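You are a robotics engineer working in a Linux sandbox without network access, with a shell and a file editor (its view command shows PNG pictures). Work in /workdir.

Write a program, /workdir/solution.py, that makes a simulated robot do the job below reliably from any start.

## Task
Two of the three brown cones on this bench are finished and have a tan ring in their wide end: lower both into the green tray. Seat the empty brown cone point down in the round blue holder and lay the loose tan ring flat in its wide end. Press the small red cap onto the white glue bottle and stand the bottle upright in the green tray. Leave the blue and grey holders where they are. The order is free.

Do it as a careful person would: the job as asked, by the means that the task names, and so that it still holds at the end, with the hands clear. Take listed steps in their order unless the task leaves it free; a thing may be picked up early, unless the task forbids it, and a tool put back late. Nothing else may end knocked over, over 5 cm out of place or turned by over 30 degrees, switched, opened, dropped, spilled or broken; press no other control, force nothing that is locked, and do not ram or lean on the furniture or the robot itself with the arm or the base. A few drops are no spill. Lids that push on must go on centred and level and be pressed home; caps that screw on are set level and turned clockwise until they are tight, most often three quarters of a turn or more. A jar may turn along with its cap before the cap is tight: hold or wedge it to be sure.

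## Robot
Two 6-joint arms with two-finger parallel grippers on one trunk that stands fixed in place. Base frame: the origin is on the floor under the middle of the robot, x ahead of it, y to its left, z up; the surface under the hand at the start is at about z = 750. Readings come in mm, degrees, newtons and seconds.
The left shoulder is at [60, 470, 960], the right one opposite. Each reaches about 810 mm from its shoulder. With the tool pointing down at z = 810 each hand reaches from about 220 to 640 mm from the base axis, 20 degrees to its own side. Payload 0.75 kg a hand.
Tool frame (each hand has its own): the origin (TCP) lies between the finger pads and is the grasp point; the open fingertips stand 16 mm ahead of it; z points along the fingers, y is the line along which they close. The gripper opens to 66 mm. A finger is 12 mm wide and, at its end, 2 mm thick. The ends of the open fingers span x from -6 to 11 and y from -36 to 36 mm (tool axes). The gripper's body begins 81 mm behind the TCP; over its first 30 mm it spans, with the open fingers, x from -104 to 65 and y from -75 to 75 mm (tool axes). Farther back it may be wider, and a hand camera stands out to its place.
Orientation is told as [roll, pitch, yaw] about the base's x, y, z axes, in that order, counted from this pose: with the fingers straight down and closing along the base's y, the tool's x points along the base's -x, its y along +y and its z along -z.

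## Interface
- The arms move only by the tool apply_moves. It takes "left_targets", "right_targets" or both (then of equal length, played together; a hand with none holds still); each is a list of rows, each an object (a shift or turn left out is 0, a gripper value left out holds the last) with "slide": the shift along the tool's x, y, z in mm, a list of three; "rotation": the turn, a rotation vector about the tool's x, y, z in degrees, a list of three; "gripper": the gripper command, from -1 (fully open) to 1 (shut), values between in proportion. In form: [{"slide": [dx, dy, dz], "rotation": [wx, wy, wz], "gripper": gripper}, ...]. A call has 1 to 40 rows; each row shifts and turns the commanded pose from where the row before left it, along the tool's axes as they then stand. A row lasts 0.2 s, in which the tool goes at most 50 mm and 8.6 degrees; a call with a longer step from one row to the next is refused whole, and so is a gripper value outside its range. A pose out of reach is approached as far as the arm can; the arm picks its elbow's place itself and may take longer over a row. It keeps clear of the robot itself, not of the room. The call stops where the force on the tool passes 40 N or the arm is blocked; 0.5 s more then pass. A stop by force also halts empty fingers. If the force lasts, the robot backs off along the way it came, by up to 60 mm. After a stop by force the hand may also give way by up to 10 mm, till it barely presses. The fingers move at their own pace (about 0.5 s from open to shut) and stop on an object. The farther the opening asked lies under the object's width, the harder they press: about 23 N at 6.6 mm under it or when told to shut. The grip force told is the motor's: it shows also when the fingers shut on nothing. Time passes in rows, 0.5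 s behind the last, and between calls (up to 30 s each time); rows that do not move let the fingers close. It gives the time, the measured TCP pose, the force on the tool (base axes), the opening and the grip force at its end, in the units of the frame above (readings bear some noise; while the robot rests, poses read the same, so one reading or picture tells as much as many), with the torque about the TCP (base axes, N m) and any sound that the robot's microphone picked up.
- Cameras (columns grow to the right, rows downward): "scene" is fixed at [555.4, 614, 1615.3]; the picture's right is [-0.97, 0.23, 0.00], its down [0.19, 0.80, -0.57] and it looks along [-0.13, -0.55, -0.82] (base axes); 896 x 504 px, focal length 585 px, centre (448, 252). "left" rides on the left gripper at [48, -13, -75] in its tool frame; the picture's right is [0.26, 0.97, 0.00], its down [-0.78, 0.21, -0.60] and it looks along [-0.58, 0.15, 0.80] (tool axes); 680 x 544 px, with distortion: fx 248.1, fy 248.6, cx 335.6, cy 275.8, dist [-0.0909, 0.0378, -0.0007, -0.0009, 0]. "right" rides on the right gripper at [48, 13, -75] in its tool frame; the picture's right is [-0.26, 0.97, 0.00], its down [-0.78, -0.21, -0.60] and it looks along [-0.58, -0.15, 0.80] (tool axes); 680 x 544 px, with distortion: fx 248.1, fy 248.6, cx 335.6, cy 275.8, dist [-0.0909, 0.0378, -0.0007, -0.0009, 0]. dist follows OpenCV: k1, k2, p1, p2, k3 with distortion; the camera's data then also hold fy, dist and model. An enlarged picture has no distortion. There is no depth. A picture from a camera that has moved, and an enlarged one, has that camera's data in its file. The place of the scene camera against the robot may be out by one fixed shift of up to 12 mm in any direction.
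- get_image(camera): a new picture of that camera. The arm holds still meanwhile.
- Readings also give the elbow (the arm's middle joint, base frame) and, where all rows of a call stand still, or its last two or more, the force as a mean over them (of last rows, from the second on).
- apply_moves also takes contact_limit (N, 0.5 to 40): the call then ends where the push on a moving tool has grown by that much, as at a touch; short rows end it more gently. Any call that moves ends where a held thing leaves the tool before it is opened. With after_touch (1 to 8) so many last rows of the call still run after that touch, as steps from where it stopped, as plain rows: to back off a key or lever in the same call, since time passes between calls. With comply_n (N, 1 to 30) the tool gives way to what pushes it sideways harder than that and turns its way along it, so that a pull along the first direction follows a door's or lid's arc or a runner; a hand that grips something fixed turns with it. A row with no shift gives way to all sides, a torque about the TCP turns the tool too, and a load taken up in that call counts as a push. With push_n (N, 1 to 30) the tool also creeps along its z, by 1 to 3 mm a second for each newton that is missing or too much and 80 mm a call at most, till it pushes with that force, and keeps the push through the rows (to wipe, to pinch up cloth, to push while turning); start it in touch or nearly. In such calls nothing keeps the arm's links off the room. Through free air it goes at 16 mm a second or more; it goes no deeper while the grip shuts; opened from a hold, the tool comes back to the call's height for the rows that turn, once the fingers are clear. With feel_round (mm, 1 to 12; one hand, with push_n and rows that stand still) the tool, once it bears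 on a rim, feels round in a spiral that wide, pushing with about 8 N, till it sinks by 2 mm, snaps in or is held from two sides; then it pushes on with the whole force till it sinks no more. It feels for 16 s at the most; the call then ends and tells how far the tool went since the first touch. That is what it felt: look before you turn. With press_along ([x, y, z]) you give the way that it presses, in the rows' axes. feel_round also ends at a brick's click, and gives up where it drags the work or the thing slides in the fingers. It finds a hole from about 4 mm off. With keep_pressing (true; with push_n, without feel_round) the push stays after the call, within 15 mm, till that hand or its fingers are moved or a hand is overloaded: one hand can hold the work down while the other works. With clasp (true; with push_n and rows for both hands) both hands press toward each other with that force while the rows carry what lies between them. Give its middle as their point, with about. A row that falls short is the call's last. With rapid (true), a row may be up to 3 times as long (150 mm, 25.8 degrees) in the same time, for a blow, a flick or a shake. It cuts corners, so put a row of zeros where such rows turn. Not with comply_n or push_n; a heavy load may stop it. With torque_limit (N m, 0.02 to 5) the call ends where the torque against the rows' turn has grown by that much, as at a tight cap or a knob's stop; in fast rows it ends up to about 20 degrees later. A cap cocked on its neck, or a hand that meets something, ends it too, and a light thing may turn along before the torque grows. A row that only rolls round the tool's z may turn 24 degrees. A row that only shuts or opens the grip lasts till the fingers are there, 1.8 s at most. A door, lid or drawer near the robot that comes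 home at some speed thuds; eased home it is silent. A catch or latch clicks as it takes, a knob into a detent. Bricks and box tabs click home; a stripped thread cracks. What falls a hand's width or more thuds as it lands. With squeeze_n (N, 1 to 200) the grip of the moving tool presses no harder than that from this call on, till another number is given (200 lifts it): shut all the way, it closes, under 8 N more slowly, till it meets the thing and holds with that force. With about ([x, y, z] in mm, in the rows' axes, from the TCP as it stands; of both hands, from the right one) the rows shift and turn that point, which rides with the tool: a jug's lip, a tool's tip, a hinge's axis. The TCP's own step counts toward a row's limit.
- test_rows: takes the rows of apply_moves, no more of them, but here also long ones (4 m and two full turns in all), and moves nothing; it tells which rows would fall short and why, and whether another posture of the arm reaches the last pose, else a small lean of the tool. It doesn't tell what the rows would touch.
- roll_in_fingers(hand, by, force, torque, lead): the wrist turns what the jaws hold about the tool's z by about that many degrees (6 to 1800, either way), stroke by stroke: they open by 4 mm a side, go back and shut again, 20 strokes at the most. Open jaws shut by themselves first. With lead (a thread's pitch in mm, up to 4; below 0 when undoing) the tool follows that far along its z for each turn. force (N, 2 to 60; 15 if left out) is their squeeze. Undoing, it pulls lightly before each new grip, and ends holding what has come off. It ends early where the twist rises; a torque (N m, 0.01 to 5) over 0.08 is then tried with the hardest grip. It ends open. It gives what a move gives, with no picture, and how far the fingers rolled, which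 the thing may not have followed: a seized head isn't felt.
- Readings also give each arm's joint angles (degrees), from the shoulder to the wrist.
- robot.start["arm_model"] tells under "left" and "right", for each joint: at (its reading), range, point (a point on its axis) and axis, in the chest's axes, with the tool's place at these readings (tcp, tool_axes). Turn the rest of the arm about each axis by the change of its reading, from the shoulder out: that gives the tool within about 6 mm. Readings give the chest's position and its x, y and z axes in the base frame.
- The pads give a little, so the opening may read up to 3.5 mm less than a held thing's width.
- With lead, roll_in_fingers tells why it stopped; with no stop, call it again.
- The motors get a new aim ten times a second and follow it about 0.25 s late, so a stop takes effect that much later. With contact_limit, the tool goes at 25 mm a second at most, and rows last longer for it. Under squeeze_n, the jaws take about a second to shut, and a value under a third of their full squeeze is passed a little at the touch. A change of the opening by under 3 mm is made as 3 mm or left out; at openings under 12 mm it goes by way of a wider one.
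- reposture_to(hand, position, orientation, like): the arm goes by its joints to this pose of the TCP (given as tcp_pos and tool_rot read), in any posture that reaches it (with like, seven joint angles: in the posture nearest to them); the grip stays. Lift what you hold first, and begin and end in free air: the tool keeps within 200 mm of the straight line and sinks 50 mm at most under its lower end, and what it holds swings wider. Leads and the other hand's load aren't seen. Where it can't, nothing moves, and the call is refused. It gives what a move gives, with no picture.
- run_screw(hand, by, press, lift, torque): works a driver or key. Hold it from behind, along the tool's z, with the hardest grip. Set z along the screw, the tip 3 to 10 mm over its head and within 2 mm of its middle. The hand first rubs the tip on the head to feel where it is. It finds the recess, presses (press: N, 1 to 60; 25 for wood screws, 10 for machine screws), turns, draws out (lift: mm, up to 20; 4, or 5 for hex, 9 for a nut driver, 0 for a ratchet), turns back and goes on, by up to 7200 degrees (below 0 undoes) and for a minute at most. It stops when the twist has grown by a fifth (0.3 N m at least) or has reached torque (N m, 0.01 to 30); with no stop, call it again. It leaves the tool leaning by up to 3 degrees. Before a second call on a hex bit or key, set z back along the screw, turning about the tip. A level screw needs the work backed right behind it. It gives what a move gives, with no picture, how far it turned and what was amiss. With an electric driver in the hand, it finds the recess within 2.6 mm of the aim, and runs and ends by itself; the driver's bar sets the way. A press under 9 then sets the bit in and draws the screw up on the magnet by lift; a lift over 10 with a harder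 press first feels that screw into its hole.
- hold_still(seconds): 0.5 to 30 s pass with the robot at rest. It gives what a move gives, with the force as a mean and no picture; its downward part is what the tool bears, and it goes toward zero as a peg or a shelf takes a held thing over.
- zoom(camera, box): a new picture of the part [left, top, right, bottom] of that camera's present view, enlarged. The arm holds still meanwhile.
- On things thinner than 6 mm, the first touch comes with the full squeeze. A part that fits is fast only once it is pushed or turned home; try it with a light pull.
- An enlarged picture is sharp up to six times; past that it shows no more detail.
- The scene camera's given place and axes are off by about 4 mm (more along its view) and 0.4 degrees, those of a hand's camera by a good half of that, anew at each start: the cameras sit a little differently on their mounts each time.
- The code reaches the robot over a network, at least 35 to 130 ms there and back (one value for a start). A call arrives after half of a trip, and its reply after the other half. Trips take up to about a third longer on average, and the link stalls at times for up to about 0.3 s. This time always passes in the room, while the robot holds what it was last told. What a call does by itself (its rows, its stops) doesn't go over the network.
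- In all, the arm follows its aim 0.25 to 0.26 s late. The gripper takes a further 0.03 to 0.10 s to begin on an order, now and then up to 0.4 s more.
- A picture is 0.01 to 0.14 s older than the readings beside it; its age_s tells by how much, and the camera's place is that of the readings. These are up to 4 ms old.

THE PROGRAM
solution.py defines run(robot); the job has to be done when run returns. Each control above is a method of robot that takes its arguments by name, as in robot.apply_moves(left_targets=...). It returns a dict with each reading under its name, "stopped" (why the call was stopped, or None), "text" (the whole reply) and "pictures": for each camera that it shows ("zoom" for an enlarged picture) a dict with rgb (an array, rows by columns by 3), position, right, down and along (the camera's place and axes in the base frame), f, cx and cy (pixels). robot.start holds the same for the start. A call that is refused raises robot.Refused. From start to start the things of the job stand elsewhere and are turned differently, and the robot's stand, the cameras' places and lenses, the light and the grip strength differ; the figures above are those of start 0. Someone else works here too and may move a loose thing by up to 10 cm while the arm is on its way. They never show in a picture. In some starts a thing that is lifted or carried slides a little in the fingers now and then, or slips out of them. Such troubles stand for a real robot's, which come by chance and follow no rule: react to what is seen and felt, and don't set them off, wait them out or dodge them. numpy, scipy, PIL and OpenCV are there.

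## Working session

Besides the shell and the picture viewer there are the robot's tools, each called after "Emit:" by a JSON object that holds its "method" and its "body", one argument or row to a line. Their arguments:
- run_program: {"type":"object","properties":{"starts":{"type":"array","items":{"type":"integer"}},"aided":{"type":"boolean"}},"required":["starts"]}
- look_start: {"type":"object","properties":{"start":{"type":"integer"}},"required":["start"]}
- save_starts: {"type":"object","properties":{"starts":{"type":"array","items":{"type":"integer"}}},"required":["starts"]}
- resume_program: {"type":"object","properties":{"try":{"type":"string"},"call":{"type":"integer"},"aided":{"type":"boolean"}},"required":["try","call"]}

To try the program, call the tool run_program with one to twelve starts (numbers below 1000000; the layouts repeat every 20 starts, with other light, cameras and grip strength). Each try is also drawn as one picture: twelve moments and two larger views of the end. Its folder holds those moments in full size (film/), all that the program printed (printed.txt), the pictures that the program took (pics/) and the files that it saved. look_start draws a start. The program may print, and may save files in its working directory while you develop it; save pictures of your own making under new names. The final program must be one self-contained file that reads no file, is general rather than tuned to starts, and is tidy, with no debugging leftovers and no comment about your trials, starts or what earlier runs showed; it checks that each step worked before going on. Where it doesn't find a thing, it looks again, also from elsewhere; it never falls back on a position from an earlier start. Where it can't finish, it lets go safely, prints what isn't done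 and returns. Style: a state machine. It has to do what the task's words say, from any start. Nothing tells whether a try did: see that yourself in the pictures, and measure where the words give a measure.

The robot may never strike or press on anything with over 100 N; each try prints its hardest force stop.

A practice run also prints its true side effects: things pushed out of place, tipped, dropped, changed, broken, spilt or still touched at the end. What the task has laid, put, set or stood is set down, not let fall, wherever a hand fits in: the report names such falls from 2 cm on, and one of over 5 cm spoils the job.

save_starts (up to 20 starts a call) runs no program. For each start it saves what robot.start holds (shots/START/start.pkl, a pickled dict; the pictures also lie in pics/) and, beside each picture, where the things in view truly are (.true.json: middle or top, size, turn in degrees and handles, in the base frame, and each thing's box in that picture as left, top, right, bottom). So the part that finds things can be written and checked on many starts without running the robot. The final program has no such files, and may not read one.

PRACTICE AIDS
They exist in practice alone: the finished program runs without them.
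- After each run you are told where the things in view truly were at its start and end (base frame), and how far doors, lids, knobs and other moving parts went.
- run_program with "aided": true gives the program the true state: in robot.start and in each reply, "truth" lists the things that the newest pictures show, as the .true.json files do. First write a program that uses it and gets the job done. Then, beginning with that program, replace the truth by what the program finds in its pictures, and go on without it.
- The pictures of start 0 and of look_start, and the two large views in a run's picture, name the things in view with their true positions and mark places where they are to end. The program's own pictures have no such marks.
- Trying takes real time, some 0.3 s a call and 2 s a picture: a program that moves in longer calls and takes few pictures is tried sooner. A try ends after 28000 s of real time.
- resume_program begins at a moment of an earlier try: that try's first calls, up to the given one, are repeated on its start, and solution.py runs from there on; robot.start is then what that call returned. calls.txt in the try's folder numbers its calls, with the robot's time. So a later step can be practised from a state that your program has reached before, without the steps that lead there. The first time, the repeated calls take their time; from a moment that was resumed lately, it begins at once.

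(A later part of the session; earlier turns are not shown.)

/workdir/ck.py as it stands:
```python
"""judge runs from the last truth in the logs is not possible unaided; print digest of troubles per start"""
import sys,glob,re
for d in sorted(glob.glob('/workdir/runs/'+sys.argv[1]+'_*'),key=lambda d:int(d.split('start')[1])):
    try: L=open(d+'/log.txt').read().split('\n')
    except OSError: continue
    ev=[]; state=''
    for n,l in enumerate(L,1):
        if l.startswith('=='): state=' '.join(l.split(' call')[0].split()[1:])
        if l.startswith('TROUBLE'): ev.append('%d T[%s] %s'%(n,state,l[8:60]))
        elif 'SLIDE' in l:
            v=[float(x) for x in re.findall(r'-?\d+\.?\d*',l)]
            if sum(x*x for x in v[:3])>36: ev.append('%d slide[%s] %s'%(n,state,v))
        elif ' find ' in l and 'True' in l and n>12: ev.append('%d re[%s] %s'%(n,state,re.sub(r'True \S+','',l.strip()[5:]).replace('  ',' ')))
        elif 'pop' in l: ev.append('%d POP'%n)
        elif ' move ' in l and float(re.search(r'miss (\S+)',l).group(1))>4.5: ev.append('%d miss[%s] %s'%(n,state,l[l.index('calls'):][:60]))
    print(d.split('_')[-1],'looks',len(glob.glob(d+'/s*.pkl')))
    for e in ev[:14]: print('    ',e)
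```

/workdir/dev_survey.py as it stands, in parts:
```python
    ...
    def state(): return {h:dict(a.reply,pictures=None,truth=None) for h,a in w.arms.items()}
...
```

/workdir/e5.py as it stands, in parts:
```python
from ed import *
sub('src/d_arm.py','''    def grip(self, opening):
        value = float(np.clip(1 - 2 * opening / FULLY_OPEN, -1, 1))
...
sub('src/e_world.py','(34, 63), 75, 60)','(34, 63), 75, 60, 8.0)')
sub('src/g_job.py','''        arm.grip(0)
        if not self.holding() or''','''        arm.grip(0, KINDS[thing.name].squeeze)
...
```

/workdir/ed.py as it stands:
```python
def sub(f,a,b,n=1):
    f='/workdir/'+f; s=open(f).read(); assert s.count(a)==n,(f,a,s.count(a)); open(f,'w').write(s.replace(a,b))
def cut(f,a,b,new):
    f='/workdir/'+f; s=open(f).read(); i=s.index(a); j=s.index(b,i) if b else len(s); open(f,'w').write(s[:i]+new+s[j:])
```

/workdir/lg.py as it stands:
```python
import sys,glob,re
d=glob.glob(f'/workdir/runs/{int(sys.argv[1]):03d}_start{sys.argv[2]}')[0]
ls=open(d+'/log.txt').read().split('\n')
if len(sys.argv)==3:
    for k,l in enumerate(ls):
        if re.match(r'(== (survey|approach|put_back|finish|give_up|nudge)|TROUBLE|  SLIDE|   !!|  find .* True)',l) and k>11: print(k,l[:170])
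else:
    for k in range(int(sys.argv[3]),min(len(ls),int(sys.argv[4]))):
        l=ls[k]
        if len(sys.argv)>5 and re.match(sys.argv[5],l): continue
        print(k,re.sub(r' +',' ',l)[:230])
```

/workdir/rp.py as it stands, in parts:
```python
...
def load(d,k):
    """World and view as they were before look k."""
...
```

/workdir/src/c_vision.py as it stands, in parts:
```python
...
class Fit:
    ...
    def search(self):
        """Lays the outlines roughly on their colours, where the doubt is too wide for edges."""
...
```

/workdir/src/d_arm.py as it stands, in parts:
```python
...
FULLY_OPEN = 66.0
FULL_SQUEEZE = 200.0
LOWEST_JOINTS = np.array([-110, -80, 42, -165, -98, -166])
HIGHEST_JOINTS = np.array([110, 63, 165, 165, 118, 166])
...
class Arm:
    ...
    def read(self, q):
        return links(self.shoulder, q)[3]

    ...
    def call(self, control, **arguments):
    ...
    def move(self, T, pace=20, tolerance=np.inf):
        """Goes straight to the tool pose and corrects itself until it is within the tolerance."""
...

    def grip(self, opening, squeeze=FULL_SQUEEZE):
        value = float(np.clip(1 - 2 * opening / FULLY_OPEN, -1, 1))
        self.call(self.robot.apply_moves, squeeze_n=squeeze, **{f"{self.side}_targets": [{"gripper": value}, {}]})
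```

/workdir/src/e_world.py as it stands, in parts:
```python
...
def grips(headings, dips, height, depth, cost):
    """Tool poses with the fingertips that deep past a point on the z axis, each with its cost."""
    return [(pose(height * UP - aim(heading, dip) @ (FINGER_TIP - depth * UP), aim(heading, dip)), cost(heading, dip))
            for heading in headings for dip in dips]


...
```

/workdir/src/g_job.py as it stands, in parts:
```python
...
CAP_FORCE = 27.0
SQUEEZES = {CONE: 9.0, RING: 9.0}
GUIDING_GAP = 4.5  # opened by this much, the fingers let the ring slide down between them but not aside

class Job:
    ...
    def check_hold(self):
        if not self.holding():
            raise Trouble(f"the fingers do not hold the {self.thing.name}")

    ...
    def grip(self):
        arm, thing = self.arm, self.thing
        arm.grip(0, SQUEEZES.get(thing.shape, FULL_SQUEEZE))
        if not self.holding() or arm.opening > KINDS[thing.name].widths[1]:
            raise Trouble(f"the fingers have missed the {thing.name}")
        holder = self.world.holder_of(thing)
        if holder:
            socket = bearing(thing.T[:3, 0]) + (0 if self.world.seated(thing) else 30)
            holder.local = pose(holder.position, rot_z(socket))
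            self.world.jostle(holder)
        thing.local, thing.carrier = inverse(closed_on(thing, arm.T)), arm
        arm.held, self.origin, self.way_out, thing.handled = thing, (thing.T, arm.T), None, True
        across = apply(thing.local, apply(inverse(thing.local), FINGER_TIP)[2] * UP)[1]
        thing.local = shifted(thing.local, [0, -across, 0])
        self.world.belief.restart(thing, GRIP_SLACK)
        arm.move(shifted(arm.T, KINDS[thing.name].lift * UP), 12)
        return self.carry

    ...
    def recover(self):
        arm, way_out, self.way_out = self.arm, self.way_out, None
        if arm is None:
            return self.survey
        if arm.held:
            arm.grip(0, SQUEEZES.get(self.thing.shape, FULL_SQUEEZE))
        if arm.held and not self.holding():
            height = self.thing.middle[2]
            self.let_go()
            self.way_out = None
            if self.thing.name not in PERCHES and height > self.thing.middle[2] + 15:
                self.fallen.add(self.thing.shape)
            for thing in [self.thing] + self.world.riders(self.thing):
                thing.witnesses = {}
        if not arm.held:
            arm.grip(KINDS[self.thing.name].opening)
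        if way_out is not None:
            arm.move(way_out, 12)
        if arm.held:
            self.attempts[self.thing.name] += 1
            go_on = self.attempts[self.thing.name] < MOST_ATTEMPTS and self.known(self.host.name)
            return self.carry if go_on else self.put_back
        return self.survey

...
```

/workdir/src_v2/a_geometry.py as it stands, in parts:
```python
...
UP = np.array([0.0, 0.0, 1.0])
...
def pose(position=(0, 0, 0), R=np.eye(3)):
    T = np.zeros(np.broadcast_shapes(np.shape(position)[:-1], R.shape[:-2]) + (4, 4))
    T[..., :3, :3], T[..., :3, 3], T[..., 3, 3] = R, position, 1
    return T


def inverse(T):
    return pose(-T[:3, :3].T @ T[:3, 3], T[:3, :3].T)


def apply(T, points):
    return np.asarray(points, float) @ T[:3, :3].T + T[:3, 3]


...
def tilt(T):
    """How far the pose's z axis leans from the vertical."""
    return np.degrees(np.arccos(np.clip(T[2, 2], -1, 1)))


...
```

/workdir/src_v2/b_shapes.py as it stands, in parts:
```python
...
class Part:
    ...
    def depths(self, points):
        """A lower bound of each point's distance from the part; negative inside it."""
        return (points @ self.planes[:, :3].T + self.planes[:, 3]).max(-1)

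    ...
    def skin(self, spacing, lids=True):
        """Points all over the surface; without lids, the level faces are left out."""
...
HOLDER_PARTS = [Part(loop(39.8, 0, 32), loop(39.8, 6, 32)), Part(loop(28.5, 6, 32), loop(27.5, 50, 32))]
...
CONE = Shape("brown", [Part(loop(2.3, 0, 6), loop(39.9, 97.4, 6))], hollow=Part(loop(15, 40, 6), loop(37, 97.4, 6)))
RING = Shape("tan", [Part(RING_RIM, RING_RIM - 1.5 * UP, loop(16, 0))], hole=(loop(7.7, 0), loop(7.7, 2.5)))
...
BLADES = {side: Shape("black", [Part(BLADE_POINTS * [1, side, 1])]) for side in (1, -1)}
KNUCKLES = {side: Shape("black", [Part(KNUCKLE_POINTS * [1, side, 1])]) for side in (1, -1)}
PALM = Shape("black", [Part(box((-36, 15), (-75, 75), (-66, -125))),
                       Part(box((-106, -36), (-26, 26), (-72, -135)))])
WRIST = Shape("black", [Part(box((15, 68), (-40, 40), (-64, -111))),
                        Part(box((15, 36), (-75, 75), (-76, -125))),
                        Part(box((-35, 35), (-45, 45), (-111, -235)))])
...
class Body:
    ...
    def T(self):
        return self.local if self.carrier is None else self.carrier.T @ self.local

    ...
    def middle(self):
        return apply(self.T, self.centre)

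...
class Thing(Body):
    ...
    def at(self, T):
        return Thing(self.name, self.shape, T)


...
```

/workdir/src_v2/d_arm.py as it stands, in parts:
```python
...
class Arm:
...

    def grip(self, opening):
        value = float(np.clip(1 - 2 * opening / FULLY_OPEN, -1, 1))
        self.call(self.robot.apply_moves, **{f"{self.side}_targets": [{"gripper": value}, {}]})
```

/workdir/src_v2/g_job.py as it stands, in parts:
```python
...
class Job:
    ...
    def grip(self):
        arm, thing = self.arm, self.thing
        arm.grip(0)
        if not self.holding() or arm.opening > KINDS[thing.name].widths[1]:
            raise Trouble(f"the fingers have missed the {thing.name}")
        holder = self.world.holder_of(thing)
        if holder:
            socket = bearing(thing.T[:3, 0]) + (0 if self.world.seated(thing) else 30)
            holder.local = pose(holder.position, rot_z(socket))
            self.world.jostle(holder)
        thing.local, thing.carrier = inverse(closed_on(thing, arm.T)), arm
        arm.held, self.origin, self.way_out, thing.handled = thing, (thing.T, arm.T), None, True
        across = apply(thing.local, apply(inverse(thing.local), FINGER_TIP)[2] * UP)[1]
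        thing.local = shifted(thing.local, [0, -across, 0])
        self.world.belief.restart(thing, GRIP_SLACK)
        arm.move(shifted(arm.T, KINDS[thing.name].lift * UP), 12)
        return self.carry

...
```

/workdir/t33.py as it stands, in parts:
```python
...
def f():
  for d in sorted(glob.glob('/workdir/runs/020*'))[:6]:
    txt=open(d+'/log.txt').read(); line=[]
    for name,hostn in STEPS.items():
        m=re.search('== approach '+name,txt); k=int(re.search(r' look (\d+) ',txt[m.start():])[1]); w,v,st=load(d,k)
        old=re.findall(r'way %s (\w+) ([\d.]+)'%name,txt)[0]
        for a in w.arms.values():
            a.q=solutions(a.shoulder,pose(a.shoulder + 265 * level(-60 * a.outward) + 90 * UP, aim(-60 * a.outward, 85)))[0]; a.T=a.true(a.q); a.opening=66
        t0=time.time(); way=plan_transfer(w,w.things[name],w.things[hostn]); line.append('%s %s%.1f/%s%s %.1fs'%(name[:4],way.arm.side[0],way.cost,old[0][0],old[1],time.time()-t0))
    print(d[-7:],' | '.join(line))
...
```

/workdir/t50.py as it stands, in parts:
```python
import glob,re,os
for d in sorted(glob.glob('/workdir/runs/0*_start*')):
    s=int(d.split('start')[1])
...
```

Emit:
{"method": "run_program", "body": {
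  "starts": [33,46,94,98,12,102,72,100]
}}

```text
start 33: the program ran to its end; ended at 356 s after 193 calls; force stops 0; side effects: none; picture: runs/030_start33/film.png
truly, at the start (base frame, mm): finished cone middle [405.0, -9.0, 804.0], turned -90.0 degrees; green packing tray middle [667.0, -147.0, 775.0], turned -86.0 degrees; finished cone middle [450.0, -349.0, 804.0], turned -90.0 degrees; brown cone middle [525.0, 48.0, 799.0], turned 14.0 degrees; blue cone holder top [405.0, -9.0, 755.0], turned -90.0 degrees; tan ring middle [390.0, 196.0, 758.0], turned 135.0 degrees; glue bottle middle [425.0, -248.0, 804.0], turned 137.0 degrees; green packing tray top [667.0, -147.0, 754.0], turned -86.0 degrees; cone holder middle [405.0, -9.0, 776.0], turned -90.0 degrees; glue bottle cap middle [400.0, -80.0, 767.0], turned -90.0 degrees; cone holder middle [450.0, -349.0, 776.0], turned -90.0 degrees
truly, at the end (base frame, mm): finished cone middle [666.0, -111.0, 772.0], turned -79.0 degrees; green packing tray middle [667.0, -147.0, 775.0], turned -86.0 degrees; finished cone middle [612.0, -190.0, 772.0], turned 66.0 degrees; brown cone middle [405.0, -9.0, 804.0], turned -30.0 degrees; blue cone holder top [405.0, -9.0, 755.0], turned -90.0 degrees; tan ring middle [405.0, -10.0, 845.0], turned -30.0 degrees; glue bottle middle [561.0, -95.0, 808.0], turned 26.0 degrees; green packing tray top [667.0, -147.0, 754.0], turned -86.0 degrees; cone holder middle [450.0, -349.0, 776.0], turned -90.0 degrees; cone holder middle [405.0, -9.0, 776.0], turned -90.0 degrees; glue bottle cap middle [561.0, -95.0, 849.0], turned 150.0 degrees
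The job is done.

start 46: the program ran to its end; ended at 326 s after 173 calls; force stops 0; side effects: none; picture: runs/030_start46/film.png
truly, at the start (base frame, mm): finished cone middle [405.0, 82.0, 804.0], turned -90.0 degrees; green packing tray middle [620.0, -53.0, 775.0], turned 93.0 degrees; finished cone middle [450.0, -258.0, 804.0], turned -90.0 degrees; brown cone middle [623.0, 177.0, 799.0], turned -112.0 degrees; blue cone holder top [405.0, 82.0, 755.0], turned -90.0 degrees; tan ring middle [422.0, 302.0, 758.0], turned 133.0 degrees; glue bottle middle [384.0, -118.0, 804.0], turned -94.0 degrees; green packing tray top [620.0, -53.0, 754.0], turned 93.0 degrees; cone holder middle [405.0, 82.0, 776.0], turned -90.0 degrees; glue bottle cap middle [400.0, -180.0, 767.0], turned -90.0 degrees; cone holder middle [450.0, -258.0, 776.0], turned -90.0 degrees
truly, at the end (base frame, mm): finished cone middle [608.0, -12.0, 772.0], turned -141.0 degrees; green packing tray middle [620.0, -53.0, 775.0], turned 93.0 degrees; finished cone middle [562.0, -102.0, 772.0], turned 67.0 degrees; brown cone middle [405.0, 81.0, 804.0], turned -150.0 degrees; blue cone holder top [405.0, 81.0, 755.0], turned -90.0 degrees; tan ring middle [405.0, 81.0, 845.0], turned -30.0 degrees; glue bottle middle [518.0, -18.0, 808.0], turned -130.0 degrees; green packing tray top [620.0, -53.0, 754.0], turned 93.0 degrees; cone holder middle [405.0, 81.0, 776.0], turned -90.0 degrees; cone holder middle [449.0, -258.0, 776.0], turned -90.0 degrees; glue bottle cap middle [518.0, -18.0, 849.0], turned -140.0 degrees
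The job is done.

start 94: the program ran to its end; ended at 722 s after 329 calls; force stops 0; side effects: none; picture: runs/030_start94/film.png
truly, at the start (base frame, mm): finished cone middle [355.0, 167.0, 804.0], turned -90.0 degrees; green packing tray middle [570.0, 17.0, 775.0], turned -90.0 degrees; finished cone middle [400.0, -173.0, 804.0], turned -90.0 degrees; brown cone middle [541.0, 254.0, 799.0], turned -177.0 degrees; blue cone holder top [355.0, 167.0, 755.0], turned -90.0 degrees; tan ring middle [327.0, 286.0, 758.0], turned -162.0 degrees; glue bottle middle [332.0, 17.0, 804.0], turned 33.0 degrees; green packing tray top [570.0, 17.0, 754.0], turned -90.0 degrees; cone holder middle [400.0, -173.0, 776.0], turned -90.0 degrees; glue bottle cap middle [350.0, 70.0, 767.0], turned -90.0 degrees; cone holder middle [355.0, 167.0, 776.0], turned -90.0 degrees
truly, at the end (base frame, mm): finished cone middle [562.0, -228.0, 768.0], turned -12.0 degrees; green packing tray middle [573.0, 4.0, 775.0], turned -89.0 degrees; finished cone middle [492.0, 15.0, 772.0], turned -148.0 degrees; brown cone middle [353.0, 167.0, 804.0], turned 150.0 degrees; blue cone holder top [353.0, 166.0, 755.0], turned -90.0 degrees; tan ring middle [353.0, 166.0, 845.0], turned -150.0 degrees; glue bottle middle [574.0, 78.0, 808.0], turned 17.0 degrees; green packing tray top [573.0, 4.0, 754.0], turned -89.0 degrees; cone holder middle [353.0, 166.0, 776.0], turned -90.0 degrees; cone holder middle [400.0, -173.0, 776.0], turned -90.0 degrees
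truly, parts that move: drill chuck turns from 0 (shut) to 360 (open) degrees: 0 at the start, 0 to 0 on the way, 0 at the end
carry: stopped: stopped in row 18 (left hand): the held thing left the tool; the commanded pose is now the measured one
approach: the first cone has moved
approach: the first cone has moved
lower: the bottle has moved
approach: the first cone has moved
grip: stopped: stopped in row 6 (right hand): the held thing left the tool; the commanded pose is now the measured one
lower: the first cone has slid in the fingers
Not done: a finished cone is not in the tray

start 98: the program ran to its end; ended at 466 s after 237 calls; force stops 0; side effects: none; picture: runs/030_start98/film.png
truly, at the start (base frame, mm): finished cone middle [374.0, 50.0, 804.0], turned -90.0 degrees; green packing tray middle [589.0, -100.0, 775.0], turned -90.0 degrees; finished cone middle [419.0, -290.0, 804.0], turned -90.0 degrees; brown cone middle [525.0, 157.0, 799.0], turned -128.0 degrees; blue cone holder top [374.0, 50.0, 755.0], turned -90.0 degrees; tan ring middle [416.0, 296.0, 758.0], turned 102.0 degrees; glue bottle middle [378.0, -125.0, 804.0], turned 121.0 degrees; green packing tray top [589.0, -100.0, 754.0], turned -90.0 degrees; cone holder middle [374.0, 50.0, 776.0], turned -90.0 degrees; glue bottle cap middle [400.0, -180.0, 767.0], turned -90.0 degrees; cone holder middle [419.0, -290.0, 776.0], turned -90.0 degrees
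truly, at the end (base frame, mm): finished cone middle [634.0, -59.0, 772.0], turned 83.0 degrees; green packing tray middle [595.0, -106.0, 775.0], turned -89.0 degrees; finished cone middle [565.0, -163.0, 772.0], turned 151.0 degrees; brown cone middle [374.0, 50.0, 804.0], turned 150.0 degrees; blue cone holder top [374.0, 50.0, 755.0], turned -90.0 degrees; tan ring middle [374.0, 50.0, 845.0], turned 90.0 degrees; glue bottle middle [493.0, -87.0, 808.0], turned 84.0 degrees; green packing tray top [595.0, -106.0, 754.0], turned -89.0 degrees; cone holder middle [419.0, -290.0, 776.0], turned -90.0 degrees; cone holder middle [374.0, 50.0, 776.0], turned -90.0 degrees; glue bottle cap middle [493.0, -87.0, 849.0], turned -128.0 degrees
lower: stopped: stopped in row 6 (right hand): the held thing left the tool; the commanded pose is now the measured one
carry: stopped: stopped in row 22 (right hand): the held thing left the tool; the commanded pose is now the measured one
carry: stopped: stopped in row 18 (right hand): the held thing left the tool; the commanded pose is now the measured one
The job is done.

start 12: the program ran to its end; ended at 449 s after 229 calls; force stops 0; side effects: none; picture: runs/030_start12/film.png
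truly, at the start (base frame, mm): finished cone middle [355.0, 168.0, 804.0], turned -90.0 degrees; green packing tray middle [570.0, 18.0, 775.0], turned -90.0 degrees; finished cone middle [400.0, -172.0, 804.0], turned -90.0 degrees; brown cone middle [635.0, 237.0, 799.0], turned 94.0 degrees; blue cone holder top [355.0, 168.0, 755.0], turned -90.0 degrees; tan ring middle [349.0, 270.0, 758.0], turned 103.0 degrees; glue bottle middle [341.0, -2.0, 804.0], turned -112.0 degrees; green packing tray top [570.0, 18.0, 754.0], turned -90.0 degrees; cone holder middle [400.0, -172.0, 776.0], turned -90.0 degrees; glue bottle cap middle [350.0, 70.0, 767.0], turned -90.0 degrees; cone holder middle [355.0, 168.0, 776.0], turned -90.0 degrees
truly, at the end (base frame, mm): finished cone middle [515.0, 77.0, 772.0], turned -2.0 degrees; green packing tray middle [566.0, 21.0, 775.0], turned -91.0 degrees; finished cone middle [545.0, -4.0, 772.0], turned 162.0 degrees; brown cone middle [355.0, 168.0, 804.0], turned 30.0 degrees; blue cone holder top [355.0, 168.0, 755.0], turned -90.0 degrees; tan ring middle [355.0, 167.0, 845.0], turned -30.0 degrees; glue bottle middle [466.0, -39.0, 808.0], turned -97.0 degrees; green packing tray top [566.0, 21.0, 754.0], turned -91.0 degrees; cone holder middle [355.0, 168.0, 776.0], turned -90.0 degrees; cone holder middle [398.0, -173.0, 776.0], turned -90.0 degrees; glue bottle cap middle [466.0, -39.0, 849.0], turned -24.0 degrees
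truly, parts that move: drill chuck turns from 0 (shut) to 360 (open) degrees: 0 at the start, 0 to 0 on the way, 0 at the end
carry: stopped: stopped in row 6 (left hand): the held thing left the tool; the commanded pose is now the measured one
carry: stopped: stopped in row 26 (left hand): the held thing left the tool; the commanded pose is now the measured one
The job is done.

start 102: the program ran to its end; ended at 330 s after 178 calls; force stops 0; side effects: none; picture: runs/030_start102/film.png
truly, at the start (base frame, mm): finished cone middle [375.0, 50.0, 804.0], turned -90.0 degrees; green packing tray middle [590.0, -100.0, 775.0], turned -90.0 degrees; finished cone middle [420.0, -290.0, 804.0], turned -90.0 degrees; brown cone middle [661.0, 100.0, 799.0], turned -93.0 degrees; blue cone holder top [375.0, 50.0, 755.0], turned -90.0 degrees; tan ring middle [419.0, 186.0, 758.0], turned -63.0 degrees; glue bottle middle [406.0, -74.0, 804.0], turned -22.0 degrees; green packing tray top [590.0, -100.0, 754.0], turned -90.0 degrees; cone holder middle [375.0, 50.0, 776.0], turned -90.0 degrees; glue bottle cap middle [400.0, -180.0, 767.0], turned -90.0 degrees; cone holder middle [420.0, -290.0, 776.0], turned -90.0 degrees
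truly, at the end (base frame, mm): finished cone middle [585.0, -69.0, 772.0], turned 31.0 degrees; green packing tray middle [590.0, -100.0, 775.0], turned -90.0 degrees; finished cone middle [527.0, -141.0, 772.0], turned 64.0 degrees; brown cone middle [375.0, 51.0, 804.0], turned -150.0 degrees; blue cone holder top [375.0, 51.0, 755.0], turned -90.0 degrees; tan ring middle [375.0, 50.0, 845.0], turned -30.0 degrees; glue bottle middle [490.0, -20.0, 808.0], turned 9.0 degrees; green packing tray top [590.0, -100.0, 754.0], turned -90.0 degrees; cone holder middle [419.0, -291.0, 776.0], turned -90.0 degrees; cone holder middle [375.0, 51.0, 776.0], turned -90.0 degrees; glue bottle cap middle [490.0, -20.0, 849.0], turned -23.0 degrees
The job is done.

start 72: the program ran to its end; ended at 342 s after 174 calls; force stops 0; side effects: none; picture: runs/030_start72/film.png
truly, at the start (base frame, mm): finished cone middle [355.0, 168.0, 804.0], turned -90.0 degrees; green packing tray middle [570.0, 18.0, 775.0], turned -90.0 degrees; finished cone middle [400.0, -172.0, 804.0], turned -90.0 degrees; brown cone middle [635.0, 237.0, 799.0], turned 94.0 degrees; blue cone holder top [355.0, 168.0, 755.0], turned -90.0 degrees; tan ring middle [349.0, 270.0, 758.0], turned 103.0 degrees; glue bottle middle [341.0, -2.0, 804.0], turned -112.0 degrees; green packing tray top [570.0, 18.0, 754.0], turned -90.0 degrees; cone holder middle [400.0, -172.0, 776.0], turned -90.0 degrees; glue bottle cap middle [350.0, 70.0, 767.0], turned -90.0 degrees; cone holder middle [355.0, 168.0, 776.0], turned -90.0 degrees; marker pen middle [650.0, -232.0, 759.0], turned -90.0 degrees
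truly, at the end (base frame, mm): finished cone middle [549.0, 40.0, 772.0], turned 29.0 degrees; green packing tray middle [570.0, 18.0, 775.0], turned -90.0 degrees; finished cone middle [499.0, -57.0, 772.0], turned 47.0 degrees; brown cone middle [353.0, 168.0, 804.0], turned 30.0 degrees; blue cone holder top [353.0, 168.0, 755.0], turned -90.0 degrees; tan ring middle [353.0, 167.0, 846.0], turned -150.0 degrees; glue bottle middle [609.0, -64.0, 808.0], turned -153.0 degrees; green packing tray top [570.0, 18.0, 754.0], turned -90.0 degrees; cone holder middle [353.0, 168.0, 776.0], turned -90.0 degrees; cone holder middle [400.0, -172.0, 776.0], turned -90.0 degrees
The job is done.

start 100: the program ran to its end; ended at 393 s after 200 calls; force stops 0; side effects: none; picture: runs/030_start100/film.png
truly, at the start (base frame, mm): finished cone middle [405.0, 243.0, 804.0], turned -90.0 degrees; green packing tray middle [620.0, 93.0, 775.0], turned -90.0 degrees; finished cone middle [450.0, -97.0, 804.0], turned -90.0 degrees; brown cone middle [636.0, 342.0, 799.0], turned -153.0 degrees; blue cone holder top [405.0, 243.0, 755.0], turned -90.0 degrees; tan ring middle [374.0, 381.0, 758.0], turned -14.0 degrees; glue bottle middle [395.0, -4.0, 804.0], turned 101.0 degrees; green packing tray top [620.0, 93.0, 754.0], turned -90.0 degrees; cone holder middle [450.0, -97.0, 776.0], turned -90.0 degrees; glue bottle cap middle [400.0, -180.0, 767.0], turned -90.0 degrees; cone holder middle [405.0, 243.0, 776.0], turned -90.0 degrees; marker pen middle [700.0, -157.0, 759.0], turned -90.0 degrees
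truly, at the end (base frame, mm): finished cone middle [547.0, 136.0, 772.0], turned -148.0 degrees; green packing tray middle [620.0, 87.0, 775.0], turned -89.0 degrees; finished cone middle [631.0, 114.0, 772.0], turned -29.0 degrees; brown cone middle [404.0, 243.0, 804.0], turned 150.0 degrees; blue cone holder top [404.0, 243.0, 755.0], turned -90.0 degrees; tan ring middle [403.0, 243.0, 845.0], turned -30.0 degrees; glue bottle middle [601.0, 9.0, 808.0], turned 164.0 degrees; green packing tray top [620.0, 87.0, 754.0], turned -89.0 degrees; cone holder middle [404.0, 243.0, 776.0], turned -90.0 degrees; cone holder middle [450.0, -96.0, 776.0], turned -90.0 degrees
carry: stopped: stopped in row 39 (left hand): the held thing left the tool; the commanded pose is now the measured one
The job is done.
```

```bash
cd /workdir; python ck.py 030; grep -h "grip 0 ->" runs/030_start33/log.txt runs/030_start46/log.txt| tr '\n' ';'
```

```text
start12 looks 65
     20 re[survey None] cap 0.90 [348.4 70.4 766.8]
     50 T[carry first cone] stopped: stopped in row 6 (left hand): the held thin
     57 re[survey first cone] first cone 0.90 [507.  87.2 771.4]
     257 slide[carry first cone] [-3.9, 0.2, -9.8, -0.7, 11.1, 4.2]
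     261 T[carry first cone] stopped: stopped in row 26 (left hand): the held thi
     270 re[survey first cone] first cone 0.90 [473.7 98.4 771.5]
     290 slide[carry first cone] [4.0, 1.2, 7.3, -3.6, -0.4, -6.7]
start33 looks 56
start46 looks 49
start72 looks 49
     76 slide[carry second cone] [4.4, 0.0, -4.3, -0.0, 10.2, 0.2]
     161 miss[lower bottle] calls 114..114 miss 6.6 [-0.9 -1.3 -6.3 -0.4  0.5 -0.2] F [ 
start94 looks 101
     30 re[survey None] bottle 0.69 [324.2 15.8 804.1]
     53 T[carry first cone] stopped: stopped in row 18 (left hand): the held thi
     60 re[survey first cone] first cone 0.75 [618.1 -84.3 771.4]
     63 re[survey first cone] first cone 0.68 [630.1 -82.7 771.3]
     115 re[survey second cone] first cone 0.76 [618.2 -83.8 771.4]
     120 re[survey second cone] first cone 0.69 [628.5 -82.4 771.3]
     178 re[survey empty cone] first cone 0.74 [618.1 -83.3 771.4]
     183 re[survey empty cone] first cone 0.69 [628.3 -82.2 771.4]
     240 re[approach first cone] first cone 0.82 [622.9 -77.4 771.3]
     243 T[approach first cone] the first cone has moved
     259 re[approach first cone] first cone 0.77 [621.1 -65.9 771.5]
     262 T[approach first cone] the first cone has moved
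     290 re[lower cap] bottle 0.68 [322.2 15.6 804. ]
     293 T[lower cap] the bottle has moved
start98 looks 68
     57 T[lower first cone] stopped: stopped in row 6 (right hand): the held thi
     65 re[survey first cone] first cone 0.90 [633.1 -52.1 771.5]
     90 T[carry second cone] stopped: stopped in row 22 (right hand): the held th
     97 re[survey second cone] second cone 0.90 [ 674.5 -180.1 771.4]
     266 T[carry second cone] stopped: stopped in row 18 (right hand): the held th
     273 re[survey second cone] second cone 0.83 [ 543.8 -175.2 771.4]
start100 looks 56
     46 T[carry first cone] stopped: stopped in row 39 (left hand): the held thi
     53 re[survey first cone] first cone 0.90 [536.3 89.6 771.5]
start102 looks 55
     39 re[survey None] first cone 0.89 [385.6 43.6 802.7]
   grip 0 -> 55.9 5.7;   grip 0 -> 54.0 8.1;   grip 0 -> 12.7 33.1;   grip 0 -> 14.2 33.0;   grip 0 -> 51.9 7.9;   grip 0 -> 57.2 7.8;   grip 0 -> 54.7 6.2;   grip 0 -> 54.0 7.6;   grip 0 -> 12.4 33.4;   grip 0 -> 14.0 32.8;   grip 0 -> 49.9 6.6;   grip 0 -> 57.3 7.2;
```

```bash
cd /workdir; cat > t49.py <<'E'
from rp import *
import re
for d in sorted(glob.glob('/workdir/runs/0*_start*')):
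    s=int(d.split('start')[1])
    if s>=1000 or not os.path.exists(d+'/log.txt') or int(d.split('/')[-1][:3])<int(sys.argv[1]): continue
    Ls=open(d+'/log.txt').read().split('\n'); state=''
    for i,l in enumerate(Ls):
        if l.startswith('=='): state=' '.join(l.split(' call')[0].split()[1:])
        if l.startswith('TROUBLE') and ('left the tool' in l or 'do not hold' in l) and 'recover' not in state:
            name=state.split(' ',1)[1]; out=''
            try:
                k0=int(re.search(r'look (\d+)',[x for x in Ls[:i] if x.startswith(' look')][-1])[1])
                w,v,st=load(d,k0); t0=w.things[name]
                st=pickle.load(open(f'{d}/s{k0+1:03d}.pkl','rb')); t=t0.at(st['things'][name]['local'])
                f=[x for x in Ls[i:] if x.startswith('  find '+name+' True')]
                p=np.array(re.search(r'\[(.*?)\]',f[0])[1].split(),float)
                out='from %s (axis %s) -> %s  %.0f mm; picked at %s tilt %d'%(t.middle[:2].round(),t.T[:3,2].round(1),p.round(),np.linalg.norm((p-t.middle)[:2]),t0.middle.round(),tilt(t0.T))
            except Exception as e: out=repr(e)
            print(d[-12:],state,'|',re.search(r'row \d+',l)[0] if 'row' in l else '',out)
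E
python t49.py 20; python lg.py 30 94 300 420 '\s+(errors|find .* False)' | cut -c1-170 | grep -v "^[0-9]*  grip 66"
```

```text
/020_start33 lower second cone | row 8 from [ 605. -221.] (axis [-0.7  0.7  0.3]) -> [ 594. -194.  771.]  30 mm; picked at [ 603. -223.  846.] tilt 71
/020_start41 lower ring | row 5 from [351. 149.] (axis [0. 0. 1.]) -> [351. 148. 846.]  1 mm; picked at [351. 150. 892.] tilt 0
/022_start33 carry second cone | row 5 from [ 590. -320.] (axis [-0.7  0.7  0.3]) -> [ 691. -429.  768.]  149 mm; picked at [ 452. -351.  862.] tilt 0
/022_start33 grip second cone | row 7 IndexError('list index out of range')
/028_start87 carry ring | row 14 from [407.  19.] (axis [0. 0. 1.]) -> [415.  16. 847.]  9 mm; picked at [484. 229. 798.] tilt 0
029_start100 carry ring | row 13 from [406. 241.] (axis [0. 0. 1.]) -> [407. 242. 847.]  2 mm; picked at [376. 378. 800.] tilt 0
/029_start94 carry second cone | row 19 from [447. -54.] (axis [-0.9  0.2  0.3]) -> [462.  88. 803.]  142 mm; picked at [ 389. -174.  860.] tilt 0
/029_start98 carry first cone | row 23 from [571. -59.] (axis [-0.9  0.2  0.3]) -> [669.  -8. 772.]  110 mm; picked at [376.  51. 860.] tilt 0
030_start100 carry first cone | row 39 from [557. 156.] (axis [0.5 0.8 0.3]) -> [536.  90. 772.]  70 mm; picked at [405. 241. 860.] tilt 0
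/030_start12 carry first cone | row 6 from [595. 112.] (axis [0.2 0.9 0.3]) -> [507.  87. 771.]  92 mm; picked at [354. 168. 860.] tilt 0
/030_start12 carry first cone | row 26 from [495.  73.] (axis [ 0.2 -0.9  0.3]) -> [474.  98. 772.]  33 mm; picked at [508.  84. 831.] tilt 70
/030_start94 carry first cone | row 18 from [542.  38.] (axis [0.  0.9 0.3]) -> [618. -84. 771.]  144 mm; picked at [347. 166. 860.] tilt 0
/030_start94 grip first cone | row 6 IndexError('list index out of range')
/030_start98 lower first cone | row 6 from [566. -60.] (axis [-0.9  0.2  0.3]) -> [633. -52. 772.]  67 mm; picked at [567. -61. 843.] tilt 71
/030_start98 carry second cone | row 22 from [ 548. -144.] (axis [-0.7  0.7  0.3]) -> [ 674. -180.  771.]  131 mm; picked at [ 423. -288.  864.] tilt 0
/030_start98 carry second cone | row 18 from [ 560. -149.] (axis [0.7 0.7 0.3]) -> [ 544. -175.  771.]  31 mm; picked at [ 679. -186.  836.] tilt 71
300  look 70 left 0.3s tray 0.4 0.20 | blue 0.4 0.93 | ring 0.3 0.94 | cap 0.8 0.89 | bott 1.0 0.63 | seco 0.2 0.77 | empt 0.3 0.85 
302  move [322.8 14.1 915.4] calls 197..197 miss 1.4 [-0.1 -0.3 -1.4 0.2 0.1 0.1] F [-1. 1.8 -3.8]
303  move [322.8 14.1 898.4] calls 198..199 miss 0.9 [-0.7 0.4 -0.3 0.2 0.1 0.1] F [-6.6 12.1 -4.8]
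304  look 71 left 0.3s tray 0.4 0.20 | blue 0.5 0.95 | ring 0.2 0.87 | cap 0.8 0.89 | bott 0.9 0.57 | seco 0.1 0.82 | empt 0.2 0.93 
306 == thread cap call 200 t 445.7 real 795
307  look 72 scene 0.2s tray 0.1 0.35 | blue 0.4 0.98 | ring 0.8 0.73 | cap 0.7 0.91 | bott 1.0 0.31 | empt 0.4 0.97 
308  move [322.6 16.3 896.2] calls 202..206 miss 1.3 [ 0.9 -0.9 -0.2 -0.1 -0.1 0. ] F [ 0.7 -4.4 -0.2]
309  probe call 207 short 4.4 [ 0.6 -0.4 4.4 -0.1 -0.2 0.1] F [-8.6 16.7 -2.9]
310 == press cap call 207 t 456.4 real 806
311  probe call 208 short -0.5 [ 0.5 -0.8 -0.5 0. -0.2 0.2] F [ 1.9 -4.5 -0.5]
312  move [323. 16. 865.2] calls 209..211 miss 1.0 [-0.8 0.3 -0.4 0.3 0.1 0. ] F [-3.9 6. -2.6]
313  press 212 [-1.2 0.2 3.9 0. 0. -0. ] cmd [ 0.1 -0.5 -0.5 -0. 0.2 0.1] F [-2.8 5.5 3.1] 12.2
314  press 213 [-2.2 1.8 -1.7 0.8 0.4 -0. ] cmd [ 0.2 -0.4 -0.3 -0.1 -0. 0.2] F [-12.3 19.1 -0.3] 12.2
315  !! 214 apply_moves None heard: snap snap
316  press 214 [ 0.2 -0.4 -3.4 0.1 -0. 0. ] cmd [ 0.2 0.4 0.5 -0.2 -0.4 0.3] F [-1.9 4.7 12.6] 12.2
317  press 215 [ 0.5 -0.8 -2.8 0.1 -0.1 0. ] cmd [ 0.2 -0.9 -0. -0.2 -0.4 0.3] F [-10.5 19.5 -1. ] 12.2
318 == release cap call 215 t 467.6 real 818
319  grip 36 -> 36.4 0.1
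320 == check cap call 216 t 468.7 real 819
321  move [322.7 16.3 918.3] calls 217..217 miss 2.0 [-1.9 0.4 0.5 -0.1 -0.1 -0.1] F [-2.6 4.7 -2.3]
322  find grey holder True 0.1s 0.89 [ 385.3 -176.9 775.1] 
323  look 73 left 0.5s tray 0.5 0.33 | blue 0.4 0.91 | grey 0.5 0.99 | ring 0.4 0.84 | cap 1.0 1.00 | bott 0.7 0.79 | seco 0.2 0.80 | empt 0.3 0.89 MOVED ['grey holder']
325  look 74 scene 0.2s tray 0.4 0.20 | blue 0.7 0.97 | grey 0.4 0.43 | ring 1.0 0.77 | cap 1.0 0.98 | bott 0.7 0.82 | seco 0.5 0.13 | empt 0.7 0.99 
326 == choose cap call 219 t 471.5 real 824
327  way bottle left 2.9 [-71. 20. 100. 33. 40. -63.]
328 == approach bottle call 219 t 471.5 real 825
329  grip 42 -> 42.5 0.1
330  look 75 left 0.2s tray 0.6 0.29 | blue 0.5 0.96 | grey 0.6 0.68 | ring 0.6 0.59 | cap 1.0 0.86 | bott 0.7 0.64 | firs 0.7 0.49 | seco 0.4 0.31 | empt 0.4 0.97 
332  move [289.4 33.9 895.1] calls 223..223 miss 2.0 [-0.8 0.2 -1.8 0.2 0.1 0.3] F [-1.2 8.2 -3.6]
333  move [307.7 24.2 859.3] calls 224..224 miss 0.8 [ 0. -0.4 0.6 -0.1 0. 0.4] F [-3.3 9.1 -2.7]
334  look 76 left 0.4s tray 0.4 0.28 | blue 0.5 0.99 | grey 0.3 0.52 | ring 0.1 0.58 | cap 1.0 0.91 | bott 0.7 0.68 | firs 0.6 0.40 | seco 0.2 0.33 | empt 0.2 0.98 
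336  move [322.6 16.3 830.1] calls 226..226 miss 1.1 [ 1. -0.2 0.4 -0.2 0.1 0. ] F [-0.6 2.3 -1.6]
337  look 77 left 0.3s tray 0.2 0.36 | blue 0.4 0.98 | grey 0.2 0.30 | cap 1.0 0.89 | bott 0.7 0.71 | firs 0.3 0.13 | seco 0.1 0.40 
339 == grip bottle call 227 t 485.1 real 840
340  grip 0 -> 14.4 33.1
341  move [322.9 15.7 871.3] calls 229..229 miss 1.4 [-1.1 0.1 -0.7 0.3 0.2 0.3] F [-4. 10.1 -2.4]
342 == carry bottle call 229 t 489.1 real 845
343  look 78 left 0.6s tray 0.2 0.07 | blue 0.4 0.99 | grey 0.5 0.61 | ring 0.2 0.73 | cap 1.0 0.81 | bott 0.6 0.77 | empt 0.2 1.00 
345  way bottle left 2.2 [-36. 41. 64. -3. 45. 12.]
346 == lower bottle call 231 t 494.6 real 855
347  look 79 left 0.4s tray 0.3 0.48 | cap 1.0 0.97 | bott 0.6 0.91 | firs 0.6 0.30 | seco 0.6 0.33 
349  move [561.9 96.1 899.9] calls 233..233 miss 2.8 [-0.3 1.5 -2.2 0.6 0.2 0.1] F [-11.5 9.3 -4.9]
350  move [561.9 96.1 849.9] calls 234..234 miss 2.6 [-1.6 -1.4 -1.4 0.1 0.2 -0.1] F [-4.3 4.1 -0.1]
351  look 80 left 0.4s tray 0.2 0.04 | cap 1.0 0.94 | bott 0.6 0.82 | seco 0.7 0.69 
353  move [561.8 96.2 835. ] calls 236..240 miss 3.9 [ 0.1 -1.6 3.5 -0.1 -0. -0. ] F [-14.9 11.5 -1.5]
354 == release bottle call 240 t 507.2 real 875
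355  grip 42 -> 42.5 0.0
356 == check bottle call 241 t 508.4 real 876
357  move [534.8 118.9 904.2] calls 242..242 miss 2.2 [-0.7 1.9 -0.5 0.1 -0.1 0.1] F [-10.4 7.8 -3.8]
358  look 81 left 0.2s tray 0.5 0.52 | cap 1.0 0.91 | bott 0.7 0.80 | firs 0.6 0.29 | seco 0.9 0.78 
360 == choose bottle call 243 t 511.4 real 881
361  way first cone right 98.4 [ 44. 47. 68. 144. -40. 8.]
362 == approach first cone call 243 t 511.4 real 881
365  look 82 right 0.9s tray 0.3 0.87 | bott 0.2 0.79 | firs 1.0 0.44 | seco 0.3 0.70 
367  move [571.2 -83. 844.2] calls 250..250 miss 0.4 [ 0.1 -0.4 0. -0.1 0.1 -0.1] F [-1.8 -2.7 -0.2]
368  move [596.9 -78.4 812.3] calls 251..252 miss 1.2 [ 0.6 -0.1 0.9 0.2 0.1 -0.3] F [ 6.7 6.4 -0.8]
369  look 83 right 0.1s tray 0.2 0.95 | firs 1.0 0.56 | seco 0.1 0.99 
371  move [618.1 -74.8 786.2] calls 254..256 miss 1.1 [ 0.2 -0.3 -0.9 -0.3 -0.3 0.5] F [ 9.5 8.4 -3.3]
372  find first cone True 0.6s 0.70 [620.5 -71. 771.4] 
373  look 84 right 0.8s tray 0.1 0.80 | firs 1.0 0.96 MOVED ['first cone']
375 TROUBLE the first cone has moved
376 == recover first cone call 257 t 543.6 real 918
378  move [571.2 -83. 844.2] calls 259..259 miss 4.0 [-1.1 -3.2 -1.8 -0.1 0.3 -0.3] F [-8.9 -8.8 -1.5]
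379 == survey first cone call 259 t 548.1 real 923
380  look 85 scene 0.1s tray 1.0 0.90 | blue 0.6 0.97 | grey 1.0 0.91 | ring 0.7 0.91 | cap 0.4 0.99 | bott 0.7 0.99 | firs 0.8 0.72 | seco 1.0 0.55 | empt 0.6 0.95 
382 == choose first cone call 263 t 563.2 real 940
383  way first cone right 75.9 [ 43. 46. 68. 145. -40. 8.]
384 == approach first cone call 263 t 563.2 real 940
386  look 86 right 0.2s tray 0.3 0.99 | bott 0.1 0.21 | firs 1.0 0.84 | seco 0.3 0.98 
388  move [571. -86.5 844. ] calls 269..269 miss 1.2 [ 0.7 -0.8 0.4 0.2 0.1 -0.6] F [11. 10.8 -0.9]
389  move [596.8 -81.9 812.1] calls 270..270 miss 1.7 [ 0.5 -1.4 0.6 -0. -0.2 -0.2] F [ 3.7 3.6 -0.1]
390  look 87 right 0.1s tray 0.2 0.98 | firs 1.0 0.85 | seco 0.1 0.98 
392  move [617.8 -78.2 786. ] calls 272..276 miss 3.8 [ 0.8 1.1 3.5 0.2 0.1 -0.2] F [-4.9 -4.9 0.1]
393  look 88 right 0.1s tray 0.2 0.87 | firs 1.0 0.62 
395  move [617.7 -78.2 786. ] calls 278..281 miss 1.4 [-1. 0.2 0.9 -0. 0. 0. ] F [-8.6 -7.7 -0.8]
396 == grip first cone call 281 t 601.2 real 981
397  grip 0 -> 47.2 6.9
398  !! 283 apply_moves stopped in row 6 (right hand): the held thing left the tool; the commanded pose is now the measured one stopped in row 6 (right hand): the held th
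399 TROUBLE stopped: stopped in row 6 (right hand): the held thing left the tool; the commanded pose is now the measured one
400 == recover first cone call 283 t 605.8 real 986
401  grip 0 -> 0.0 4.5
404 == survey first cone call 286 t 609.1 real 989
405  find bottle True 0.1s 0.90 [565. 81.8 808. ] 
406  find second cone True 0.6s 0.90 [503.4 4.5 803. ] 
407  look 89 scene 0.9s tray 1.0 0.88 | blue 0.7 0.97 | grey 1.0 0.94 | ring 0.7 0.92 | cap 0.4 0.01 | bott 0.7 1.00 | firs 0.9 0.84 | seco 1.0 0.95 | empt 0.6 0.95 MOVED
411  look 90 scene 0.1s tray 0.6 0.92 | grey 0.8 0.60 | cap 0.3 0.99 | bott 0.7 0.96 | firs 0.9 0.83 | seco 0.7 0.85 
415  find second cone True 0.5s 0.80 [484.2 16.8 771.5] 
416  look 91 right 0.7s tray 0.6 0.92 | cap 0.9 1.00 | bott 0.8 0.88 | firs 0.8 0.96 | seco 0.6 0.83 MOVED ['second cone']
```

```bash
cd /workdir; python - <<'E'
from ed import *
cut('src/d_arm.py','    def grip(self, opening,',None,'''    def grip(self, opening):
        value = float(np.clip(1 - 2 * opening / FULLY_OPEN, -1, 1))
        self.call(self.robot.apply_moves, **{f"{self.side}_targets": [{"gripper": value}, {}]})
''')
sub('src/d_arm.py','FULL_SQUEEZE = 200.0\n','')
sub('src/g_job.py','arm.grip(0, SQUEEZES.get(thing.shape, FULL_SQUEEZE))','arm.grip(0)')
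sub('src/g_job.py','arm.grip(0, SQUEEZES.get(self.thing.shape, FULL_SQUEEZE))','arm.grip(0)')
sub('src/g_job.py','SQUEEZES = {CONE: 9.0, RING: 9.0}\n','')
E
diff -r src src_v2 | grep -c '^[<>]'; cat > t51.py <<'E'
from lib import *
pts=CONE.parts[0].skin(0.7); hold=np.vstack([p.skin(1) for p in HOLDER_PARTS])-4*UP
def gap(T,op,P):
    g=99
    for s in (1,-1):
        for sh in (BLADES[s],KNUCKLES[s]): g=min(g,sh.parts[0].depths(apply(inverse(T@pose([0,s*op/2,0])),P)).min())
    return g
def closed(T):
    lo,hi=20,80
    for _ in range(10):
        m=(lo+hi)/2
        if gap(T,m,pts)>0: hi=m
        else: lo=m
    return lo
for dip in (14,20,28,35):
    for depth,tip in ((0,57.5),(4,55),(8,55),(12,55),(16,55),(20,55)):
        T=grips([0],[dip],tip+depth*np.sin(np.radians(dip)),depth,lambda *a:0)[0][0]; c=closed(T)
        palm=min(p.depths(apply(inverse(T),pts)).min() for p in PALM.parts)
        low=min(apply(T,s.points)[:,2].min() for s in (WRIST,PALM))+4
        print(dip,depth,tip,'closed %.1f holder %.1f palm %.1f body over bench %.0f'%(c,gap(T,c-2,hold),palm,low))
E
python t51.py; grep -h -A12 "== approach \(first\|second\|empty\)" runs/029_*/log.txt | grep -c . ; python - <<'E'
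import glob,re,collections
import numpy as np
R=[]
for f in glob.glob('/workdir/runs/02[4589]_*/log.txt'):
    t=open(f).read()
    for m in re.finditer(r'axis \[\s*(-?\d+)\.\s+(-?\d+)\.\s+(-?\d+)\.\s*\] doubt \S+\n(?:.*move.*\n)?== grip (\w+) cone.*\n\s+grip 0 -> (\S+)',t):
        R.append((round(np.degrees(np.arcsin(-int(m[3])/100))),m[4],float(m[5])))
for lo,hi in ((10,17),(17,24),(24,31),(31,40)):
    x=[r[2] for r in R if lo<=r[0]<hi]; print(lo,hi,len(x),collections.Counter(r[1] for r in R if lo<=r[0]<hi),np.percentile(x,[0,10,50,90,100]) if x else '')
E
```

```text
24
14 0 57.5 closed 49.0 holder 6.3 palm 33.9 body over bench 19
14 4 55 closed 48.2 holder 3.8 palm 29.6 body over bench 16
14 8 55 closed 49.4 holder 3.7 palm 25.8 body over bench 16
14 12 55 closed 50.1 holder 3.7 palm 22.0 body over bench 16
14 16 55 closed 51.5 holder 3.7 palm 18.3 body over bench 16
14 20 55 closed 54.0 holder 3.6 palm 14.5 body over bench 16
20 0 57.5 closed 50.6 holder 6.4 palm 31.2 body over bench 29
20 4 55 closed 50.0 holder 4.0 palm 26.8 body over bench 26
20 8 55 closed 51.9 holder 4.1 palm 23.2 body over bench 26
20 12 55 closed 53.2 holder 4.1 palm 19.7 body over bench 26
20 16 55 closed 55.2 holder 4.1 palm 16.2 body over bench 26
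20 20 55 closed 59.2 holder 4.7 palm 12.6 body over bench 26
28 0 57.5 closed 53.7 holder 6.2 palm 28.3 body over bench 43
28 4 55 closed 54.0 holder 4.0 palm 24.0 body over bench 40
28 8 55 closed 56.0 holder 4.0 palm 20.9 body over bench 40
28 12 55 closed 60.5 holder 4.0 palm 17.8 body over bench 40
28 16 55 closed 63.1 holder 4.9 palm 14.7 body over bench 40
28 20 55 closed 63.1 holder 5.5 palm 11.6 body over bench 40
35 0 57.5 closed 57.9 holder 6.2 palm 26.7 body over bench 55
35 4 55 closed 58.7 holder 4.1 palm 22.6 body over bench 53
35 8 55 closed 63.1 holder 4.2 palm 19.9 body over bench 53
35 12 55 closed 63.1 holder 4.1 palm 17.2 body over bench 53
35 16 55 closed 63.1 holder 4.7 palm 14.6 body over bench 53
35 20 55 closed 63.1 holder 5.6 palm 11.9 body over bench 53
573
10 17 0 Counter() 
17 24 65 Counter({'empty': 33, 'second': 24, 'first': 8}) [48.3  49.3  50.1  51.12 52.3 ]
24 31 63 Counter({'first': 28, 'second': 20, 'empty': 15}) [51.6  53.04 53.8  54.6  55.8 ]
31 40 16 Counter({'first': 12, 'second': 4}) [47.4  47.8  54.75 58.95 59.2 ]
```

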